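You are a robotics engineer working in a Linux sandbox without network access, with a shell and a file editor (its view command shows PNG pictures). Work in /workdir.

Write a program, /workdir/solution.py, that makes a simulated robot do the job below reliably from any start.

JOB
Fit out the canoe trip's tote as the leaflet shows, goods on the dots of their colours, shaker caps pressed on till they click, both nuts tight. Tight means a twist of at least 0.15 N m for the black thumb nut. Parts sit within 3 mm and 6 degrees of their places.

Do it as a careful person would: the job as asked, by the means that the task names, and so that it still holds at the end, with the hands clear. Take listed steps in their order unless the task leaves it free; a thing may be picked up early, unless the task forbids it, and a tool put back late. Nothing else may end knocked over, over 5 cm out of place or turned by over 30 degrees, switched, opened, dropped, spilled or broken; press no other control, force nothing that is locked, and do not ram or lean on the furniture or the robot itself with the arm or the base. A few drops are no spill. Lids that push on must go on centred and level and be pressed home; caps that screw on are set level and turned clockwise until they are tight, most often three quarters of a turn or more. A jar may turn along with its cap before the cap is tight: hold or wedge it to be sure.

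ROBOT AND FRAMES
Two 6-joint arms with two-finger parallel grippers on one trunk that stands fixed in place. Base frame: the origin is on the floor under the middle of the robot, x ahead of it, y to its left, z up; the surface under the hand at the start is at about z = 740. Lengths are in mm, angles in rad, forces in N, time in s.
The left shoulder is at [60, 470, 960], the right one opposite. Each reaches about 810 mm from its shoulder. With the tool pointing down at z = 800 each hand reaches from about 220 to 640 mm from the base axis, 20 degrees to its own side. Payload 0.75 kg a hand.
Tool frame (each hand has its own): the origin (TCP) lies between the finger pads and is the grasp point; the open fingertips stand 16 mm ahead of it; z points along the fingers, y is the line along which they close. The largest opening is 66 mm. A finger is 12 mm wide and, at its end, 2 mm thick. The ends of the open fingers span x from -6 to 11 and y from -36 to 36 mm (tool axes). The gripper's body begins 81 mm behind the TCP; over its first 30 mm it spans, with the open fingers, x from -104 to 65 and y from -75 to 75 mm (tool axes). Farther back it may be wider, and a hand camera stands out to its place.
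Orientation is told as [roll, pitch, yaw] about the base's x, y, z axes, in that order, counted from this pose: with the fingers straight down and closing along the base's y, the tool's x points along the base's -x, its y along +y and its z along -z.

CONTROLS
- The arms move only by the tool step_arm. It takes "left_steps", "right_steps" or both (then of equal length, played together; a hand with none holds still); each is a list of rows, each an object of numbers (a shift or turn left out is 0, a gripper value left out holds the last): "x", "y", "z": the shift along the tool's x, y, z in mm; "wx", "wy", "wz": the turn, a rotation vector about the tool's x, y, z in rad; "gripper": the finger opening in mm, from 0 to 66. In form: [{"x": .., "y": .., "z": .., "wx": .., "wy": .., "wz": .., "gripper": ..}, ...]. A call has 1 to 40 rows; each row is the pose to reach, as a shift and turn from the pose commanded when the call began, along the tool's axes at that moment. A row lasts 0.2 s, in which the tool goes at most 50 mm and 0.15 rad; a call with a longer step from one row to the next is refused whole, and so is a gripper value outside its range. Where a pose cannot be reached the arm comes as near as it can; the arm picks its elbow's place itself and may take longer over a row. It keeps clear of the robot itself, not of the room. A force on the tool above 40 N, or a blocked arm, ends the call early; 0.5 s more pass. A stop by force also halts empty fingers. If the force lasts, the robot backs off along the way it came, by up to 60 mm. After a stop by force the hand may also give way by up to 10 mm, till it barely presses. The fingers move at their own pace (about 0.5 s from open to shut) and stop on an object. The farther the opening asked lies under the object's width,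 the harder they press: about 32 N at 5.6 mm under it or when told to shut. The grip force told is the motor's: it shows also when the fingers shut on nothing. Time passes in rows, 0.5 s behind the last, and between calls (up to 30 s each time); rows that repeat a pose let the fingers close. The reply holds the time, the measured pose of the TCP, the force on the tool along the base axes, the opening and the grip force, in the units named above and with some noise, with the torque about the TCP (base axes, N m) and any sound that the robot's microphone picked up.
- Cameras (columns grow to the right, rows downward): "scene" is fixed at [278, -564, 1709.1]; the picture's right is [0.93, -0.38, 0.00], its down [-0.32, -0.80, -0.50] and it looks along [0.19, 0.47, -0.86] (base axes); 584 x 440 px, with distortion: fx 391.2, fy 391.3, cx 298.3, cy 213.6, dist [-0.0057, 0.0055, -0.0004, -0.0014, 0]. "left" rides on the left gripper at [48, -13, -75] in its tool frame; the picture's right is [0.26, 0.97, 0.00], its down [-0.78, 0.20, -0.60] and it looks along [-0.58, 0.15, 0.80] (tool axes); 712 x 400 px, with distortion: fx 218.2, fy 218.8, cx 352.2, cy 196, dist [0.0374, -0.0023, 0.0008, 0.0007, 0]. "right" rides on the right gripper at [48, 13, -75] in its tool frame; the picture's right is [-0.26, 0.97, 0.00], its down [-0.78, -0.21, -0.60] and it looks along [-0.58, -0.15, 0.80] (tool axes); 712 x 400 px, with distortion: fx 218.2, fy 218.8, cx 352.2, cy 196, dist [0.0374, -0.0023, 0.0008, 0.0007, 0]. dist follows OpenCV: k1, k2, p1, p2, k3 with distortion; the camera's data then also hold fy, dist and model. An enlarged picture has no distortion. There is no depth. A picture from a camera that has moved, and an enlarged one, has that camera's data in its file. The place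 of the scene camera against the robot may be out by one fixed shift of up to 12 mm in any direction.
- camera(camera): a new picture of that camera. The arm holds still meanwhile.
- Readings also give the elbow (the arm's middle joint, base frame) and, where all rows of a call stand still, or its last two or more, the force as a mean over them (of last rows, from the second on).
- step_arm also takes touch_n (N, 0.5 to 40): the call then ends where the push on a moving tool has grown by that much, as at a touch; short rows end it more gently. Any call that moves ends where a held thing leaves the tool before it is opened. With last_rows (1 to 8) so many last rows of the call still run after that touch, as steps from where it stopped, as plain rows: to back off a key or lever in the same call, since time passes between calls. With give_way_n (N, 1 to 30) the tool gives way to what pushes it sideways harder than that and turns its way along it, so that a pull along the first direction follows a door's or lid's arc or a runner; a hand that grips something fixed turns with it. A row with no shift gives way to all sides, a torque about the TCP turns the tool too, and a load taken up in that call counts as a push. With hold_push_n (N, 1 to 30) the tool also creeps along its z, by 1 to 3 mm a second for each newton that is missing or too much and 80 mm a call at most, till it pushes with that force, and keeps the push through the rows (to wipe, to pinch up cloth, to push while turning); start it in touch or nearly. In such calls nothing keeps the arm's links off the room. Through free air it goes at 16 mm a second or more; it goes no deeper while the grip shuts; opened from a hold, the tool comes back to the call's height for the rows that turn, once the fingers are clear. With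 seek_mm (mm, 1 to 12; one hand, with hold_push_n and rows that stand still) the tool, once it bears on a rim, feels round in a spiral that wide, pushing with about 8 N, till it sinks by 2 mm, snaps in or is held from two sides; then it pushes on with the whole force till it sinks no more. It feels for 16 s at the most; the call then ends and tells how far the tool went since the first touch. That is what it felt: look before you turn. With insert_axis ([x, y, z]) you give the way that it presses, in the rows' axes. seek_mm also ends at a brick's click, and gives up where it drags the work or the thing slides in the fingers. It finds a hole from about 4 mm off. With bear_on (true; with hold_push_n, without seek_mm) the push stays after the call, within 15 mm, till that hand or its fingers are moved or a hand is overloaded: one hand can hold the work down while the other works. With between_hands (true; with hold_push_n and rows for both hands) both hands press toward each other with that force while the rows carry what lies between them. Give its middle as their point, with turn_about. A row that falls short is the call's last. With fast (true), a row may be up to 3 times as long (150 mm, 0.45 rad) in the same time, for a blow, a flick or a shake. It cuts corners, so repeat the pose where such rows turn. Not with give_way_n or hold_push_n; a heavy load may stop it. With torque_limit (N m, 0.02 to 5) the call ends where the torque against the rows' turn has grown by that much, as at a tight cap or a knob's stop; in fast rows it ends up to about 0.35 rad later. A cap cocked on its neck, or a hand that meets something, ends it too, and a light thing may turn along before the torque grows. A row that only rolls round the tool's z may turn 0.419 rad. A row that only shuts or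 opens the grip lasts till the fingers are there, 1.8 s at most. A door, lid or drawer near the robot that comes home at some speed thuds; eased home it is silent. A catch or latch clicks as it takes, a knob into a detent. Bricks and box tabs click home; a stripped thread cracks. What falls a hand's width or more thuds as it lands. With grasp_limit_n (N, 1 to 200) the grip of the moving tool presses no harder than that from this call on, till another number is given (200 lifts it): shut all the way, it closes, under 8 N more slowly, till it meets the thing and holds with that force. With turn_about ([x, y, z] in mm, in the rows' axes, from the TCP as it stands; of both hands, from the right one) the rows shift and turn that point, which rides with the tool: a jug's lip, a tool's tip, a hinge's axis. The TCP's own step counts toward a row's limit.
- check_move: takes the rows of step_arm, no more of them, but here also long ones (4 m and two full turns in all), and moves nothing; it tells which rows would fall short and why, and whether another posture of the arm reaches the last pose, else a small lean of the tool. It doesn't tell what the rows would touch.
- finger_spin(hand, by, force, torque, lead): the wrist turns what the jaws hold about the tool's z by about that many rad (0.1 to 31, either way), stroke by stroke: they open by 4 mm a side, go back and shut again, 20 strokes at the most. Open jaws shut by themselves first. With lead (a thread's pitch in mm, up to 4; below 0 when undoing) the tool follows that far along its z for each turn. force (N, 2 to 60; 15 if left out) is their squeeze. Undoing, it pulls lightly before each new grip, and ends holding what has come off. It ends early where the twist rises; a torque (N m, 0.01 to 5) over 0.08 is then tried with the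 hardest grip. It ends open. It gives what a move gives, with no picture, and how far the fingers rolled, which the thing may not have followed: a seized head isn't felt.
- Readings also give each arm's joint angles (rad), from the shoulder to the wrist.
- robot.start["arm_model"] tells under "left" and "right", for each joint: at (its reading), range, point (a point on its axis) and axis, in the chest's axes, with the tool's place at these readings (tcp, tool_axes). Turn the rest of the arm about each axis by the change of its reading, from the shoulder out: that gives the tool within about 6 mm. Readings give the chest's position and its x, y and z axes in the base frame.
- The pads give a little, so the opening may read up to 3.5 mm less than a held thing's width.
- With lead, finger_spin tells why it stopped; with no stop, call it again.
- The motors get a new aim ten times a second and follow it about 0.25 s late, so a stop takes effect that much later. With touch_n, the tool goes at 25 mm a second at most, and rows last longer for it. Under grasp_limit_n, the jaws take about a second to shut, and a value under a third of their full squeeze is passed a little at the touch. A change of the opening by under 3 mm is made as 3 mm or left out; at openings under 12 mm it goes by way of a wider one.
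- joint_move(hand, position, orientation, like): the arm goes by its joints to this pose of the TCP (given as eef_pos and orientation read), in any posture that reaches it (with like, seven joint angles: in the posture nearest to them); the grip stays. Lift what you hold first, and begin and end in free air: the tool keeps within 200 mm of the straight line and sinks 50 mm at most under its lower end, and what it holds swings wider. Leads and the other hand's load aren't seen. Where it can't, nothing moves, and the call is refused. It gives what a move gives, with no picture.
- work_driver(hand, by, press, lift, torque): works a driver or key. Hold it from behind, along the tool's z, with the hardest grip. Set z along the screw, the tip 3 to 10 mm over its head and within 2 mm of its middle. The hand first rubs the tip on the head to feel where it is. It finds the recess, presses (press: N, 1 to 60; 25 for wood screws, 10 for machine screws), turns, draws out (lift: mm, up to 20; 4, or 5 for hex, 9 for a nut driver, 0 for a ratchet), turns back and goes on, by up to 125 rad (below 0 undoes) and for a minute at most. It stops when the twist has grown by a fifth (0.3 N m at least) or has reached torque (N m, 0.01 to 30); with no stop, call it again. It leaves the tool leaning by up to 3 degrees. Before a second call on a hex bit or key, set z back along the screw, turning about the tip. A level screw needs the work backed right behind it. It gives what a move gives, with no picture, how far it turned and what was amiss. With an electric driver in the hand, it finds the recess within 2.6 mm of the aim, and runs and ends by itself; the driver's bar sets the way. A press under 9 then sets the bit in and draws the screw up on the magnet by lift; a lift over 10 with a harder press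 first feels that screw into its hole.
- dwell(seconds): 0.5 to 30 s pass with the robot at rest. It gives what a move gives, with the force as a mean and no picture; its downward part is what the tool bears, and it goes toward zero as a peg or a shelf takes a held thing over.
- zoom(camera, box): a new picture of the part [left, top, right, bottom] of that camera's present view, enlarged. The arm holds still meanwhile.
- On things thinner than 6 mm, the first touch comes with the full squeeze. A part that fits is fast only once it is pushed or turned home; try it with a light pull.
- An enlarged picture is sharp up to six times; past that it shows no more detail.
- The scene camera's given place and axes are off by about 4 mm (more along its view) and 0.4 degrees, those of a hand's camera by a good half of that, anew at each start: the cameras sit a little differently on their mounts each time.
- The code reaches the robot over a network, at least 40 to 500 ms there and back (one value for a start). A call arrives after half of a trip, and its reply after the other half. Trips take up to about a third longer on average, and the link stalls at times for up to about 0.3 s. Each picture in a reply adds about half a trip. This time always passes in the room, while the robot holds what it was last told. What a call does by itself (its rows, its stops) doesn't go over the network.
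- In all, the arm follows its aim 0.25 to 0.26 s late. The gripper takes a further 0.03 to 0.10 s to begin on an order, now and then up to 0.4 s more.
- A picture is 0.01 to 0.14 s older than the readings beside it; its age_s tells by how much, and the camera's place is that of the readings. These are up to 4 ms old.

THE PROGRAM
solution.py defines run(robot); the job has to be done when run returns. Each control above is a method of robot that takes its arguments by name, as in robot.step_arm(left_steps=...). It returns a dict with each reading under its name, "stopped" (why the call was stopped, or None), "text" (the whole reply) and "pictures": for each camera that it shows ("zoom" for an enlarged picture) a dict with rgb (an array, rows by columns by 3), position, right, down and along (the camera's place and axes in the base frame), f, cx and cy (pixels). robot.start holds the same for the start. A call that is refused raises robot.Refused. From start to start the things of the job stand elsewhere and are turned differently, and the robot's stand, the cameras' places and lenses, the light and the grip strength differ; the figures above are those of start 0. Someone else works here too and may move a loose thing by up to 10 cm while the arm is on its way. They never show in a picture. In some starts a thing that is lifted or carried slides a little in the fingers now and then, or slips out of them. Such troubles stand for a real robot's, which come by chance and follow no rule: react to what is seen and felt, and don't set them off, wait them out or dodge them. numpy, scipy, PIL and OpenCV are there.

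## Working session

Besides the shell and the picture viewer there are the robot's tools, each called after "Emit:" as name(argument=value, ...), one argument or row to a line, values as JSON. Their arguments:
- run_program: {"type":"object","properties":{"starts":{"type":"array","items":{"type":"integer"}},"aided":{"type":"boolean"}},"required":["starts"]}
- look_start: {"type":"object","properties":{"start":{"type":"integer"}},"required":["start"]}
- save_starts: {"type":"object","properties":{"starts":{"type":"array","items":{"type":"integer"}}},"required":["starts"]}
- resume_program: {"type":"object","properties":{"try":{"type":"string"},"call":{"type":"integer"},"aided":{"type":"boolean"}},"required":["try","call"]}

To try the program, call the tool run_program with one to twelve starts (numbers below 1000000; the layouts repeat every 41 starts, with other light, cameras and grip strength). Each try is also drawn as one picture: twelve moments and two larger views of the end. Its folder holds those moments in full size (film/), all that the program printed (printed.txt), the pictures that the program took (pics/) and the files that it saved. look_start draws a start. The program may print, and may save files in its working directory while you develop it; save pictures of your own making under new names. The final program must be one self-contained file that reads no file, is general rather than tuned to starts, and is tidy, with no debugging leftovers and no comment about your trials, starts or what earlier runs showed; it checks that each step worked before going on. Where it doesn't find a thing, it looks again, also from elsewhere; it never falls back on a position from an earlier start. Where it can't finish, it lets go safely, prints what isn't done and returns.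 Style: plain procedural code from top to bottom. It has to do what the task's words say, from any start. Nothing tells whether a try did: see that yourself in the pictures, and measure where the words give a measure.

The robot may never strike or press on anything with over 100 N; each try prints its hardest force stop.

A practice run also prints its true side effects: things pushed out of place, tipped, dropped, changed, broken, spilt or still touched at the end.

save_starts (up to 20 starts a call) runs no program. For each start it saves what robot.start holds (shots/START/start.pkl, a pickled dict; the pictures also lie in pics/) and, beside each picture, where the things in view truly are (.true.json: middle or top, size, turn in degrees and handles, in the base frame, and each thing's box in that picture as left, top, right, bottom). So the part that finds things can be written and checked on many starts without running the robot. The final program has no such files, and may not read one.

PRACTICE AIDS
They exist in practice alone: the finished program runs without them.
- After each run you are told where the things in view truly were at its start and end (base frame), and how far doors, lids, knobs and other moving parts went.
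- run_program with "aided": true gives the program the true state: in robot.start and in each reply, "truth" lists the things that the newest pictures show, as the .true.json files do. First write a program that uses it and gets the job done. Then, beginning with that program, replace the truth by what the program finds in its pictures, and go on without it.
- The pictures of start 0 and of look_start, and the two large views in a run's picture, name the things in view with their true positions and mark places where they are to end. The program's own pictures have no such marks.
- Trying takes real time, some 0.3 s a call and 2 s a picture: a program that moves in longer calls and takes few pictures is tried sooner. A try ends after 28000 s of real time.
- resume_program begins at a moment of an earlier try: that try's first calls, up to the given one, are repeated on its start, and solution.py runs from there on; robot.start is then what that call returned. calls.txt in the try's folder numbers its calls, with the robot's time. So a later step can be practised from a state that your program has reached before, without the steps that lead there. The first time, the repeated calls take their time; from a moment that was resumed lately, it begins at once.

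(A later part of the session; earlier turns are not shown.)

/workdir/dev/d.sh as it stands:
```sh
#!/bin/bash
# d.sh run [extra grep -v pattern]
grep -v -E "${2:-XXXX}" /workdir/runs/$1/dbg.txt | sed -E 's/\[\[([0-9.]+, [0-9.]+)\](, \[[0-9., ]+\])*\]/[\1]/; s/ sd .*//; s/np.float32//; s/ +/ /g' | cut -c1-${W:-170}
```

Emit:
run_program(
  starts=[2,9,14,1,5,7,8,10,11,12],
)

```text
start 2: the program ran to its end; ended at 1291 s after 683 calls; force stops 0; side effects: none; picture: runs/039_start2/film.png
truly, at the start (base frame, mm): plywood tote middle [471.0, 44.0, 828.0], turned 49.0 degrees; long divider middle [420.0, 270.0, 778.0], turned 0.0 degrees; short divider middle [420.0, 310.0, 778.0], turned 0.0 degrees; short divider middle [420.0, 350.0, 778.0], turned 0.0 degrees; short divider middle [420.0, 390.0, 778.0], turned 0.0 degrees; salt shaker middle [740.0, -184.0, 782.0], turned 7.0 degrees; pepper shaker middle [463.0, -428.0, 782.0], turned 60.0 degrees; cinnamon shaker middle [648.0, -184.0, 782.0], turned -91.0 degrees; chili shaker middle [381.0, -172.0, 782.0], turned -100.0 degrees; oil flask middle [429.0, -291.0, 797.0], turned -115.0 degrees; syrup flask middle [278.0, -325.0, 797.0], turned 82.0 degrees; soap flask middle [459.0, -205.0, 797.0], turned 91.0 degrees; match tin middle [558.0, -179.0, 787.0], turned -78.0 degrees; carrying bar middle [268.0, 80.0, 748.0], turned -86.0 degrees; shaker cap middle [270.0, -169.0, 747.0], turned -157.0 degrees; shaker cap middle [293.0, -253.0, 747.0], turned -13.0 degrees
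truly, at the end (base frame, mm): plywood tote middle [423.0, 73.0, 828.0], turned 89.0 degrees; long divider middle [423.0, 73.0, 779.0], turned -91.0 degrees; short divider middle [422.0, 7.0, 779.0], turned -1.0 degrees; short divider middle [423.0, 73.0, 779.0], turned -1.0 degrees; short divider middle [425.0, 139.0, 779.0], turned -1.0 degrees; salt shaker middle [805.0, -123.0, 782.0], turned 4.0 degrees; pepper shaker middle [455.0, 40.0, 791.0], turned 142.0 degrees; cinnamon shaker middle [458.0, 107.0, 791.0], turned -163.0 degrees; chili shaker middle [381.0, -172.0, 782.0], turned -100.0 degrees; oil flask middle [389.0, -25.0, 806.0], turned -77.0 degrees; syrup flask middle [391.0, 41.0, 806.0], turned 114.0 degrees; soap flask middle [389.0, 107.0, 806.0], turned 82.0 degrees; match tin middle [392.0, 173.0, 796.0], turned -50.0 degrees; carrying bar middle [268.0, 80.0, 748.0], turned -86.0 degrees; shaker cap middle [270.0, -169.0, 747.0], turned -157.0 degrees; shaker cap middle [293.0, -253.0, 747.0], turned -13.0 degrees
Mishap: the salt shaker isn't where it was.
Mishap: no hand can bring the salt shaker to its place.
Mishap: no hand can bring the salt shaker to its place.
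Mishap: no hand can bring the salt shaker to its place.
Mishap: no hand can bring the salt shaker to its place.
Mishap: no hand can bring the salt shaker to its place.
Stopped, since a step keeps failing. Not done: the salt shaker, the chili shaker, the pepper shaker's cap, the cinnamon shaker's cap, the salt shaker's cap, the chili shaker's cap, the bar, starting the right nut, starting the left nut, tightening the right nut, tightening the left nut.

start 9: the program ran to its end; ended at 2218 s after 1040 calls; force stops 0; side effects: none; picture: runs/039_start9/film.png
truly, at the start (base frame, mm): plywood tote middle [482.0, -27.0, 828.0], turned 82.0 degrees; long divider middle [470.0, 170.0, 778.0], turned 0.0 degrees; short divider middle [470.0, 210.0, 778.0], turned 0.0 degrees; short divider middle [470.0, 250.0, 778.0], turned 0.0 degrees; short divider middle [470.0, 290.0, 778.0], turned 0.0 degrees; salt shaker middle [635.0, -212.0, 782.0], turned -39.0 degrees; pepper shaker middle [548.0, -239.0, 782.0], turned -81.0 degrees; cinnamon shaker middle [475.0, -258.0, 782.0], turned -96.0 degrees; chili shaker middle [315.0, -432.0, 782.0], turned -90.0 degrees; oil flask middle [728.0, -378.0, 797.0], turned -118.0 degrees; syrup flask middle [677.0, -493.0, 797.0], turned 5.0 degrees; soap flask middle [371.0, -542.0, 797.0], turned 138.0 degrees; match tin middle [601.0, -402.0, 787.0], turned -73.0 degrees; carrying bar middle [332.0, -52.0, 748.0], turned -88.0 degrees; shaker cap middle [396.0, -281.0, 747.0], turned -63.0 degrees; shaker cap middle [506.0, -354.0, 747.0], turned 148.0 degrees
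truly, at the end (base frame, mm): plywood tote middle [391.0, -34.0, 828.0], turned 77.0 degrees; long divider middle [390.0, -35.0, 779.0], turned 77.0 degrees; short divider middle [375.0, -99.0, 779.0], turned -13.0 degrees; short divider middle [391.0, -35.0, 779.0], turned -13.0 degrees; short divider middle [405.0, 30.0, 779.0], turned -13.0 degrees; salt shaker middle [401.0, -139.0, 791.0], turned 117.0 degrees; pepper shaker middle [415.0, -74.0, 791.0], turned -23.0 degrees; cinnamon shaker middle [430.0, -11.0, 791.0], turned -78.0 degrees; chili shaker middle [444.0, 55.0, 791.0], turned -93.0 degrees; oil flask middle [337.0, -123.0, 806.0], turned -111.0 degrees; syrup flask middle [352.0, -58.0, 806.0], turned 62.0 degrees; soap flask middle [366.0, 6.0, 806.0], turned -155.0 degrees; match tin middle [381.0, 69.0, 796.0], turned -24.0 degrees; carrying bar middle [390.0, -34.0, 898.0], turned -103.0 degrees; shaker cap middle [415.0, -74.0, 831.0], turned -44.0 degrees; shaker cap middle [430.0, -11.0, 831.0], turned -178.0 degrees
Mishap: the cap isn't where it was.

start 14: the program ran to its end; ended at 1206 s after 663 calls; force stops 0; side effects: none; picture: runs/039_start14/film.png
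truly, at the start (base frame, mm): plywood tote middle [506.0, 55.0, 828.0], turned -90.0 degrees; long divider middle [520.0, 270.0, 778.0], turned 0.0 degrees; short divider middle [520.0, 310.0, 778.0], turned 0.0 degrees; short divider middle [520.0, 350.0, 778.0], turned 0.0 degrees; short divider middle [520.0, 390.0, 778.0], turned 0.0 degrees; salt shaker middle [799.0, -288.0, 782.0], turned 66.0 degrees; pepper shaker middle [599.0, -338.0, 782.0], turned 174.0 degrees; cinnamon shaker middle [507.0, -155.0, 782.0], turned -173.0 degrees; chili shaker middle [373.0, -371.0, 782.0], turned 103.0 degrees; oil flask middle [554.0, -433.0, 797.0], turned -92.0 degrees; syrup flask middle [520.0, -269.0, 797.0], turned -10.0 degrees; soap flask middle [600.0, -236.0, 797.0], turned -52.0 degrees; match tin middle [632.0, -104.0, 787.0], turned 36.0 degrees; carrying bar middle [363.0, 37.0, 748.0], turned -88.0 degrees; shaker cap middle [402.0, -234.0, 747.0], turned 111.0 degrees; shaker cap middle [465.0, -444.0, 747.0], turned 61.0 degrees
truly, at the end (base frame, mm): plywood tote middle [404.0, 83.0, 828.0], turned -91.0 degrees; long divider middle [404.0, 82.0, 779.0], turned -91.0 degrees; short divider middle [403.0, 17.0, 779.0], turned -1.0 degrees; short divider middle [404.0, 83.0, 779.0], turned -1.0 degrees; short divider middle [405.0, 149.0, 779.0], turned -1.0 degrees; salt shaker middle [799.0, -288.0, 782.0], turned 66.0 degrees; pepper shaker middle [372.0, 117.0, 791.0], turned -156.0 degrees; cinnamon shaker middle [371.0, 50.0, 791.0], turned -148.0 degrees; chili shaker middle [373.0, -371.0, 782.0], turned 103.0 degrees; oil flask middle [439.0, 182.0, 806.0], turned 48.0 degrees; syrup flask middle [439.0, 117.0, 806.0], turned 30.0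 degrees; soap flask middle [438.0, 50.0, 806.0], turned -22.0 degrees; match tin middle [436.0, -18.0, 796.0], turned 26.0 degrees; carrying bar middle [504.0, 451.0, 748.0], turned 0.0 degrees; shaker cap middle [402.0, -234.0, 747.0], turned 111.0 degrees; shaker cap middle [465.0, -444.0, 747.0], turned 61.0 degrees
Mishap: no hand can bring the salt shaker to its place.
Mishap: no hand can bring the salt shaker to its place.
Mishap: no hand can bring the salt shaker to its place.
Mishap: no hand can bring the salt shaker to its place.
Mishap: no hand can bring the salt shaker to its place.
Mishap: no hand can bring the salt shaker to its place.
Stopped, since a step keeps failing. Not done: the salt shaker, the chili shaker, the pepper shaker's cap, the cinnamon shaker's cap, the salt shaker's cap, the chili shaker's cap, the bar, starting the right nut, starting the left nut, tightening the right nut, tightening the left nut.

start 1: the program ran to its end; ended at 1084 s after 637 calls; force stops 0; side effects: none; picture: runs/039_start1/film.png
truly, at the start (base frame, mm): plywood tote middle [462.0, 4.0, 828.0], turned 88.0 degrees; long divider middle [470.0, 220.0, 778.0], turned 0.0 degrees; short divider middle [470.0, 260.0, 778.0], turned 0.0 degrees; short divider middle [470.0, 300.0, 778.0], turned 0.0 degrees; short divider middle [470.0, 340.0, 778.0], turned 0.0 degrees; salt shaker middle [492.0, -354.0, 782.0], turned -122.0 degrees; pepper shaker middle [610.0, -311.0, 782.0], turned 97.0 degrees; cinnamon shaker middle [346.0, -447.0, 782.0], turned 64.0 degrees; chili shaker middle [615.0, -81.0, 782.0], turned 134.0 degrees; oil flask middle [449.0, -224.0, 797.0], turned 171.0 degrees; syrup flask middle [718.0, -322.0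, 797.0], turned -170.0 degrees; soap flask middle [315.0, -357.0, 797.0], turned 73.0 degrees; match tin middle [583.0, -483.0, 787.0], turned -84.0 degrees; carrying bar middle [339.0, 26.0, 748.0], turned -95.0 degrees; shaker cap middle [324.0, -184.0, 747.0], turned -51.0 degrees; shaker cap middle [448.0, -525.0, 747.0], turned 69.0 degrees
truly, at the end (base frame, mm): plywood tote middle [390.0, 34.0, 828.0], turned 90.0 degrees; long divider middle [390.0, 34.0, 779.0], turned -90.0 degrees; short divider middle [390.0, -32.0, 779.0], turned -180.0 degrees; short divider middle [390.0, 34.0, 779.0], turned 0.0 degrees; short divider middle [389.0, 99.0, 779.0], turned 0.0 degrees; salt shaker middle [424.0, -64.0, 791.0], turned -92.0 degrees; pepper shaker middle [422.0, 1.0, 791.0], turned 127.0 degrees; cinnamon shaker middle [421.0, 67.0, 791.0], turned 60.0 degrees; chili shaker middle [427.0, 131.0, 791.0], turned 23.0 degrees; oil flask middle [358.0, -66.0, 806.0], turned -150.0 degrees; syrup flask middle [357.0, 0.0, 806.0], turned -130.0 degrees; soap flask middle [357.0, 67.0, 806.0], turned 113.0 degrees; match tin middle [356.0, 134.0, 796.0], turned 1.0 degrees; carrying bar middle [478.0, 423.0, 748.0], turned 0.0 degrees; shaker cap middle [324.0, -184.0, 747.0], turned -51.0 degrees; shaker cap middle [448.0, -525.0, 747.0], turned 69.0 degrees
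Mishap: the chili shaker doesn't show in the fingers.
Mishap: not to be found: chili shaker.
CRASH

start 5: the program ran to its end; ended at 934 s after 528 calls; force stops 0; side effects: none; picture: runs/039_start5/film.png
truly, at the start (base frame, mm): plywood tote middle [434.0, 13.0, 828.0], turned -91.0 degrees; long divider middle [420.0, 270.0, 778.0], turned 0.0 degrees; short divider middle [420.0, 310.0, 778.0], turned 0.0 degrees; short divider middle [420.0, 350.0, 778.0], turned 0.0 degrees; short divider middle [420.0, 390.0, 778.0], turned 0.0 degrees; salt shaker middle [401.0, -217.0, 782.0], turned -54.0 degrees; pepper shaker middle [553.0, -86.0, 782.0], turned -93.0 degrees; cinnamon shaker middle [518.0, -247.0, 782.0], turned 142.0 degrees; chili shaker middle [538.0, -365.0, 782.0], turned -115.0 degrees; oil flask middle [452.0, -449.0, 797.0], turned 132.0 degrees; syrup flask middle [454.0, -371.0, 797.0], turned -1.0 degrees; soap flask middle [375.0, -331.0, 797.0], turned -53.0 degrees; match tin middle [693.0, -174.0, 787.0], turned 122.0 degrees; carrying bar middle [290.0, 42.0, 748.0], turned 88.0 degrees; shaker cap middle [298.0, -173.0, 747.0], turned -76.0 degrees; shaker cap middle [283.0, -355.0, 747.0], turned -48.0 degrees
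truly, at the end (base frame, mm): plywood tote middle [434.0, 13.0, 828.0], turned -91.0 degrees; long divider middle [434.0, 13.0, 779.0], turned -91.0 degrees; short divider middle [433.0, -53.0, 779.0], turned -1.0 degrees; short divider middle [434.0, 13.0, 779.0], turned -1.0 degrees; short divider middle [435.0, 79.0, 779.0], turned -1.0 degrees; salt shaker middle [401.0, -217.0, 782.0], turned -54.0 degrees; pepper shaker middle [553.0, -86.0, 782.0], turned -93.0 degrees; cinnamon shaker middle [588.0, -189.0, 782.0], turned 145.0 degrees; chili shaker middle [538.0, -365.0, 782.0], turned -115.0 degrees; oil flask middle [463.0, 117.0, 806.0], turned -89.0 degrees; syrup flask middle [468.0, 48.0, 806.0], turned -2.0 degrees; soap flask middle [467.0, -21.0, 806.0], turned -40.0 degrees; match tin middle [693.0, -174.0, 787.0], turned 122.0 degrees; carrying bar middle [290.0, 42.0, 748.0], turned 88.0 degrees; shaker cap middle [298.0, -173.0, 747.0], turned -76.0 degrees; shaker cap middle [283.0, -355.0, 747.0], turned -48.0 degrees
Mishap: the right hand was stopped on its way.
Mishap: the oil flask doesn't show in the fingers.
Mishap: not to be found: oil flask.
CRASH

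start 7: the program ran to its end; ended at 1721 s after 894 calls; force stops 0; side effects: none; picture: runs/039_start7/film.png
truly, at the start (base frame, mm): plywood tote middle [410.0, 77.0, 828.0], turned -86.0 degrees; long divider middle [420.0, 270.0, 778.0], turned 0.0 degrees; short divider middle [420.0, 310.0, 778.0], turned 0.0 degrees; short divider middle [420.0, 350.0, 778.0], turned 0.0 degrees; short divider middle [420.0, 390.0, 778.0], turned 0.0 degrees; salt shaker middle [398.0, -250.0, 782.0], turned 165.0 degrees; pepper shaker middle [550.0, 130.0, 782.0], turned 48.0 degrees; cinnamon shaker middle [565.0, 38.0, 782.0], turned -6.0 degrees; chili shaker middle [533.0, -427.0, 782.0], turned 178.0 degrees; oil flask middle [366.0, -176.0, 797.0], turned -10.0 degrees; syrup flask middle [544.0, -132.0, 797.0], turned -156.0 degrees; soap flask middle [551.0, -275.0, 797.0], turned -62.0 degrees; match tin middle [562.0, -47.0, 787.0], turned 65.0 degrees; carrying bar middle [271.0, 52.0, 748.0], turned -87.0 degrees; shaker cap middle [279.0, -198.0, 747.0], turned -109.0 degrees; shaker cap middle [329.0, -424.0, 747.0], turned -160.0 degrees
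truly, at the end (base frame, mm): plywood tote middle [410.0, 77.0, 828.0], turned -87.0 degrees; long divider middle [410.0, 78.0, 779.0], turned -87.0 degrees; short divider middle [414.0, 11.0, 779.0], turned -177.0 degrees; short divider middle [410.0, 77.0, 779.0], turned 3.0 degrees; short divider middle [406.0, 143.0, 779.0], turned 4.0 degrees; salt shaker middle [371.0, 174.0, 791.0], turned -81.0 degrees; pepper shaker middle [375.0, 109.0, 791.0], turned 32.0 degrees; cinnamon shaker middle [378.0, 41.0, 791.0], turned -11.0 degrees; chili shaker middle [383.0, -22.0, 791.0], turned -167.0 degrees; oil flask middle [437.0, 179.0, 806.0], turned 121.0 degrees; syrup flask middle [442.0, 113.0, 806.0], turned -133.0 degrees; soap flask middle [445.0, 48.0, 806.0], turned -28.0 degrees; match tin middle [448.0, -18.0, 796.0], turned 69.0 degrees; carrying bar middle [410.0, 77.0, 898.0], turned -87.0 degrees; shaker cap middle [375.0, 109.0, 831.0], turned -5.0 degrees; shaker cap middle [383.0, -22.0, 831.0], turned -94.0 degrees

start 8: the program ran to its end; ended at 1916 s after 989 calls; force stops 0; side effects: none; picture: runs/039_start8/film.png
truly, at the start (base frame, mm): plywood tote middle [457.0, 26.0, 828.0], turned -92.0 degrees; long divider middle [470.0, 220.0, 778.0], turned 0.0 degrees; short divider middle [470.0, 260.0, 778.0], turned 0.0 degrees; short divider middle [470.0, 300.0, 778.0], turned 0.0 degrees; short divider middle [470.0, 340.0, 778.0], turned 0.0 degrees; salt shaker middle [426.0, -207.0, 782.0], turned -80.0 degrees; pepper shaker middle [550.0, -229.0, 782.0], turned 67.0 degrees; cinnamon shaker middle [573.0, -386.0, 782.0], turned -35.0 degrees; chili shaker middle [588.0, -29.0, 782.0], turned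 128.0 degrees; oil flask middle [409.0, -473.0, 797.0], turned -11.0 degrees; syrup flask middle [585.0, -510.0, 797.0], turned 144.0 degrees; soap flask middle [650.0, -167.0, 797.0], turned -51.0 degrees; match tin middle [685.0, -312.0, 787.0], turned -93.0 degrees; carrying bar middle [329.0, -21.0, 748.0], turned -89.0 degrees; shaker cap middle [339.0, -225.0, 747.0], turned -98.0 degrees; shaker cap middle [350.0, -328.0, 747.0], turned -79.0 degrees
truly, at the end (base frame, mm): plywood tote middle [369.0, 13.0, 828.0], turned -90.0 degrees; long divider middle [369.0, 13.0, 779.0], turned -90.0 degrees; short divider middle [369.0, -53.0, 779.0], turned 0.0 degrees; short divider middle [369.0, 13.0, 779.0], turned 0.0 degrees; short divider middle [369.0, 79.0, 779.0], turned 0.0 degrees; salt shaker middle [336.0, 113.0, 791.0], turned -70.0 degrees; pepper shaker middle [336.0, 48.0, 791.0], turned 97.0 degrees; cinnamon shaker middle [336.0, -18.0, 791.0], turned 14.0 degrees; chili shaker middle [336.0, -86.0, 791.0], turned 119.0 degrees; oil flask middle [403.0, 113.0, 806.0], turned 49.0 degrees; syrup flask middle [403.0, 46.0, 806.0], turned -156.0 degrees; soap flask middle [402.0, -19.0, 806.0], turned -31.0 degrees; match tin middle [402.0, -87.0, 796.0], turned -173.0 degrees; carrying bar middle [370.0, 13.0, 898.0], turned -90.0 degrees; shaker cap middle [336.0, 48.0, 831.0], turned -78.0 degrees; shaker cap middle [336.0, -18.0, 831.0], turned -50.0 degrees

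start 10: the program ran to its end; ended at 2008 s after 1082 calls; force stops 0; side effects: none; picture: runs/039_start10/film.png
truly, at the start (base frame, mm): plywood tote middle [407.0, 44.0, 828.0], turned 93.0 degrees; long divider middle [420.0, 270.0, 778.0], turned 0.0 degrees; short divider middle [420.0, 310.0, 778.0], turned 0.0 degrees; short divider middle [420.0, 350.0, 778.0], turned 0.0 degrees; short divider middle [420.0, 390.0, 778.0], turned 0.0 degrees; salt shaker middle [468.0, -201.0, 782.0], turned -69.0 degrees; pepper shaker middle [547.0, 131.0, 782.0], turned -178.0 degrees; cinnamon shaker middle [332.0, -448.0, 782.0], turned 145.0 degrees; chili shaker middle [255.0, -427.0, 782.0], turned 101.0 degrees; oil flask middle [267.0, -327.0, 797.0], turned -137.0 degrees; syrup flask middle [556.0, -126.0, 797.0], turned -16.0 degrees; soap flask middle [546.0, -438.0, 797.0], turned 75.0 degrees; match tin middle [478.0, -360.0, 787.0], turned 129.0 degrees; carrying bar middle [269.0, 37.0, 748.0], turned -89.0 degrees; shaker cap middle [357.0, -162.0, 747.0], turned -109.0 degrees; shaker cap middle [265.0, -202.0, 747.0], turned -174.0 degrees
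truly, at the end (base frame, mm): plywood tote middle [406.0, 71.0, 828.0], turned 101.0 degrees; long divider middle [406.0, 71.0, 779.0], turned -79.0 degrees; short divider middle [419.0, 7.0, 779.0], turned -169.0 degrees; short divider middle [406.0, 72.0, 779.0], turned 11.0 degrees; short divider middle [394.0, 136.0, 779.0], turned 11.0 degrees; salt shaker middle [457.0, -20.0, 791.0], turned -114.0 degrees; pepper shaker middle [445.0, 45.0, 791.0], turned 175.0 degrees; cinnamon shaker middle [432.0, 111.0, 791.0], turned 40.0 degrees; oil flask middle [394.0, -31.0, 806.0], turned -92.0 degrees; syrup flask middle [381.0, 33.0, 806.0], turned 6.0 degrees; soap flask middle [368.0, 99.0, 806.0], turned 156.0 degrees; match tin middle [354.0, 161.0, 796.0], turned 100.0 degrees; carrying bar middle [406.0, 71.0, 898.0], turned -79.0 degrees; shaker cap middle [445.0, 45.0, 831.0], turned -108.0 degrees; shaker cap middle [432.0, 111.0, 831.0], turned 137.0 degrees; shaker cap middle [419.0, 175.0, 831.0], turned 113.0 degrees
Mishap: the right hand was stopped on its way.
Mishap: the left hand was stopped on its way.

start 11: the program ran to its end; ended at 1452 s after 866 calls; force stops 0; side effects: none; picture: runs/039_start11/film.png
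truly, at the start (base frame, mm): plywood tote middle [428.0, 26.0, 828.0], turned -86.0 degrees; long divider middle [420.0, 220.0, 778.0], turned 0.0 degrees; short divider middle [420.0, 260.0, 778.0], turned 0.0 degrees; short divider middle [420.0, 300.0, 778.0], turned 0.0 degrees; short divider middle [420.0, 340.0, 778.0], turned 0.0 degrees; salt shaker middle [347.0, -289.0, 782.0], turned 38.0 degrees; pepper shaker middle [615.0, -249.0, 782.0], turned -7.0 degrees; cinnamon shaker middle [354.0, -525.0, 782.0], turned 12.0 degrees; chili shaker middle [449.0, -406.0, 782.0], turned 99.0 degrees; oil flask middle [460.0, -487.0, 797.0], turned 124.0 degrees; syrup flask middle [537.0, -222.0, 797.0], turned -89.0 degrees; soap flask middle [535.0, -290.0, 797.0], turned 92.0 degrees; match tin middle [576.0, -92.0, 787.0], turned -164.0 degrees; carrying bar middle [250.0, 17.0, 748.0], turned -90.0 degrees; shaker cap middle [431.0, -322.0, 747.0], turned -116.0 degrees; shaker cap middle [448.0, -229.0, 747.0], turned 174.0 degrees
truly, at the end (base frame, mm): plywood tote middle [401.0, 13.0, 828.0], turned -112.0 degrees; long divider middle [401.0, 13.0, 779.0], turned -112.0 degrees; short divider middle [377.0, -48.0, 779.0], turned -22.0 degrees; short divider middle [401.0, 13.0, 779.0], turned -22.0 degrees; short divider middle [426.0, 74.0, 779.0], turned -21.0 degrees; salt shaker middle [405.0, 116.0, 791.0], turned 116.0 degrees; pepper shaker middle [382.0, 56.0, 791.0], turned 23.0 degrees; cinnamon shaker middle [359.0, -5.0, 791.0], turned 109.0 degrees; chili shaker middle [334.0, -66.0, 791.0], turned 97.0 degrees; oil flask middle [469.0, 93.0, 806.0], turned 124.0 degrees; syrup flask middle [445.0, 31.0, 806.0], turned -82.0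 degrees; soap flask middle [420.0, -30.0, 806.0], turned 124.0 degrees; match tin middle [396.0, -91.0, 796.0], turned 100.0 degrees; carrying bar middle [250.0, 17.0, 748.0], turned -90.0 degrees; shaker cap middle [405.0, 116.0, 831.0], turned -16.0 degrees; shaker cap middle [359.0, -5.0, 831.0], turned -148.0 degrees
Mishap: the cap isn't where it was.
Mishap: no hand can bring the bar to its place.
Mishap: no hand can bring the bar to its place.
Mishap: no hand can bring the bar to its place.
Mishap: no hand can bring the bar to its place.
Mishap: no hand can bring the bar to its place.
Mishap: the left hand was stopped on its way.
Stopped, since a step keeps failing. Not done: the bar, starting the right nut, starting the left nut, tightening the right nut, tightening the left nut.

start 12: the program ran to its end; ended at 2229 s after 1171 calls; force stops 0; side effects: none; picture: runs/039_start12/film.png
truly, at the start (base frame, mm): plywood tote middle [469.0, 68.0, 828.0], turned -87.0 degrees; long divider middle [470.0, 270.0, 778.0], turned 0.0 degrees; short divider middle [470.0, 310.0, 778.0], turned 0.0 degrees; short divider middle [470.0, 350.0, 778.0], turned 0.0 degrees; short divider middle [470.0, 390.0, 778.0], turned 0.0 degrees; salt shaker middle [697.0, -292.0, 782.0], turned 139.0 degrees; pepper shaker middle [502.0, -137.0, 782.0], turned -18.0 degrees; cinnamon shaker middle [527.0, -345.0, 782.0], turned 1.0 degrees; chili shaker middle [430.0, -216.0, 782.0], turned -42.0 degrees; oil flask middle [640.0, -405.0, 797.0], turned -147.0 degrees; syrup flask middle [621.0, -91.0, 797.0], turned 72.0 degrees; soap flask middle [612.0, -181.0, 797.0], turned 87.0 degrees; match tin middle [602.0, 29.0, 787.0], turned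 -30.0 degrees; carrying bar middle [334.0, 13.0, 748.0], turned -85.0 degrees; shaker cap middle [353.0, -206.0, 747.0], turned -79.0 degrees; shaker cap middle [424.0, -332.0, 747.0], turned -65.0 degrees
truly, at the end (base frame, mm): plywood tote middle [393.0, 72.0, 828.0], turned -78.0 degrees; long divider middle [393.0, 72.0, 779.0], turned -78.0 degrees; short divider middle [407.0, 8.0, 779.0], turned 12.0 degrees; short divider middle [393.0, 72.0, 779.0], turned 12.0 degrees; short divider middle [379.0, 136.0, 779.0], turned 12.0 degrees; pepper shaker middle [354.0, 96.0, 791.0], turned -6.0 degrees; cinnamon shaker middle [366.0, 32.0, 791.0], turned 42.0 degrees; chili shaker middle [381.0, -30.0, 791.0], turned -60.0 degrees; oil flask middle [404.0, 175.0, 806.0], turned 34.0 degrees; syrup flask middle [418.0, 112.0, 806.0], turned 124.0 degrees; soap flask middle [432.0, 47.0, 806.0], turned 109.0 degrees; match tin middle [447.0, -19.0, 796.0], turned -47.0 degrees; carrying bar middle [393.0, 71.0, 898.0], turned -78.0 degrees; shaker cap middle [354.0, 96.0, 831.0], turned -57.0 degrees; shaker cap middle [338.0, 161.0, 831.0], turned -82.0 degrees; shaker cap middle [381.0, -30.0, 831.0], turned -175.0 degrees
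Mishap: the oil flask doesn't stay on its dot.
```

```bash
cd /workdir/dev; for s in 1 5 10 12 9; do echo == $s; W=190 ./d.sh 039_start$s "settle|KEEP tr|search" | grep -B5 -A1 "TROUBLE\|left the tool" | grep -v "^--" | head -34; done
```

```text
== 1
[452 833s] plan chili shaker left 1.12 18.0 False [424.61, 131.14, 749.22]
[456 844s] fit chili shaker 0.68 432 moved [-0.24, -0.25, -0.01, 0.05, -0.23, -0.0]
[461 854s] gripped chili shaker 46.4 [-0.43, 0.38, 0.02, 0.21, -0.2, 0.14]
[464 864s] held chili shaker [0.29, 331.0] 0.72 slid [2.38, -0.51, 0.18, 0.13, 0.84, -0.08] base [-0.31, 0.09, 0.36, 0.03, 0.02, 0.02]
[464 864s] held chili shaker [0.29, 330.0] 0.72 slid [2.31, -0.58, 0.39, 0.07, 0.92, -0.07] base [-0.01, 0.0, 0.36, 0.03, 0.02, 0.0]
[464 864s] TROUBLE the chili shaker doesn't show in the fingers ['carry_out', 'put_good', 'check_held']
[595 1031s] TROUBLE not to be found: chili shaker ['carry_out', 'find_again', 'survey']
[637 1084s] Traceback (most recent call last):
== 5
[262 496s] on dot syrup flask 0.61
[262 496s] KEEP k6
[262 496s] plan soap flask right 0.23 12.0 False [462.23, -21.23, 748.06]
[264 501s] fit soap flask 0.56 374 moved [0.66, -0.09, 0.77, 0.0, 0.02, -0.0]
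[267 507s] gripped soap flask 48.0 [1.49, 0.17, 0.84, 0.14, -0.04, 0.11]
[269 510s] !! right ['stopped in row 1 (right hand): the held thing left the tool; the commanded pose is now the measured one']
[269 510s] TROUBLE the right hand was stopped on its way ['carry_out', 'put_good', 'travel', 'follow']
[317 576s] plan soap flask right 0.23 12.0 False [462.01, -21.6, 749.46]
[347 658s] plan oil flask left 0.16 6.0 False [463.95, 110.56, 749.2]
[350 667s] fit oil flask 0.63 371 moved [-1.65, 0.27, 1.36, -0.22, -0.13, 0.0]
[353 674s] gripped oil flask 47.5 [1.01, 0.19, 1.12, 0.31, -0.06, 0.04]
[356 682s] held oil flask [0.24, 258.0] 0.88 slid [1.33, 0.03, -1.04, 0.13, 1.4, 0.01] base [0.58, -0.15, -0.04, -0.03, 0.23, -0.07]
[356 682s] held oil flask [0.41, 231.0] 0.87 slid [-2.89, -0.36, 1.53, 0.44, 14.33, 0.0] base [-0.07, 0.08, -0.27, -0.0, 0.26, 0.02]
[356 682s] TROUBLE the oil flask doesn't show in the fingers ['carry_out', 'put_good', 'check_held']
[486 873s] TROUBLE not to be found: oil flask ['carry_out', 'find_again', 'survey']
[528 934s] Traceback (most recent call last):
== 10
[366 658s] on dot pepper shaker 0.16
[366 658s] KEEP k10
[366 658s] plan cinnamon shaker right 1.34 36.0 True [555.43, 24.15, 740.0]
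[369 670s] fit cinnamon shaker 0.82 307 moved [-0.26, 0.05, 0.98, 0.02, 0.01, -0.0]
[372 675s] gripped cinnamon shaker 47.0 [0.72, 0.18, 0.54, -0.35, -0.14, -0.03]
[374 678s] !! right ['stopped in row 5 (right hand): the held thing left the tool; the commanded pose is now the measured one']
[374 678s] TROUBLE the right hand was stopped on its way ['carry_out', 'put_good', 'fetch', 'set_down', 'travel', 'follow']
[420 735s] plan cinnamon shaker right 1.35 36.0 True [555.43, 24.15, 740.0]
[740 1366s] at (np.float64(0.940040131873272), np.float64(0.4899625293732015))
[742 1369s] KEEP k18
[742 1369s] plan nut left 0.0 0.0 True [255.49, 49.82, 740.0]
[746 1381s] fit nut 0.54 190 moved [0.09, -0.51, 0.55, 0.01, -0.05, 0.0]
[750 1387s] gripped nut 26.7 [-0.08, 0.27, 1.27, 0.35, 0.25, -0.19]
[752 1392s] !! left ['heard: thud', 'stopped in row 11 (left hand): the held thing left the tool; the commanded pose is now the measured one']
[752 1392s] TROUBLE the left hand was stopped on its way ['carry_out', 'start_nut', 'fetch', 'set_down', 'travel', 'follow']
[798 1448s] plan nut left 0.03 0.0 True [255.49, 49.82, 740.0]
== 12
[439 812s] held oil flask [0.61, 264.0] 0.78 slid [-0.2, -0.19, -0.48, -0.74, -2.72, -0.2] base [-0.26, 0.47, 0.43, -0.24, 0.06, 0.03]
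[445 823s] lower -2.5 [0.12, 0.42, 3.16, 0.25, 0.28, -0.39] [-2.6, 3.0, 9.9]
[449 828s] fit tote 0.68 1099 moved [0.09, -0.22, 1.14, -0.26, -0.15, -0.03]
[449 828s] rider oil flask 0.54 [-0.36, 4.04, 0.32]
[449 828s] on dot oil flask 3.95
[449 828s] TROUBLE the oil flask doesn't stay on its dot ['carry_out', 'put_good']
[493 885s] plan oil flask left 0.24 12.0 False [403.79, 173.88, 749.05]
== 9
[494 1048s] rider pepper shaker 0.79 [-0.28, 0.27, 0.05]
[494 1048s] on dot pepper shaker 0.6
[494 1048s] KEEP k14
[494 1048s] plan cap right 0.31 6.0 False [435.86, -5.93, 824.45]
[496 1053s] fit cap 0.01 221 moved [-0.42, -1.38, -0.01, 0.0, -0.0, 0.0]
[496 1053s] TROUBLE the cap isn't where it was ['carry_out', 'put_cap', 'fetch', 'take', 'grasp', 'fit_standing']
[540 1121s] plan cap right 0.31 6.0 False [435.57, -6.47, 824.8]
```

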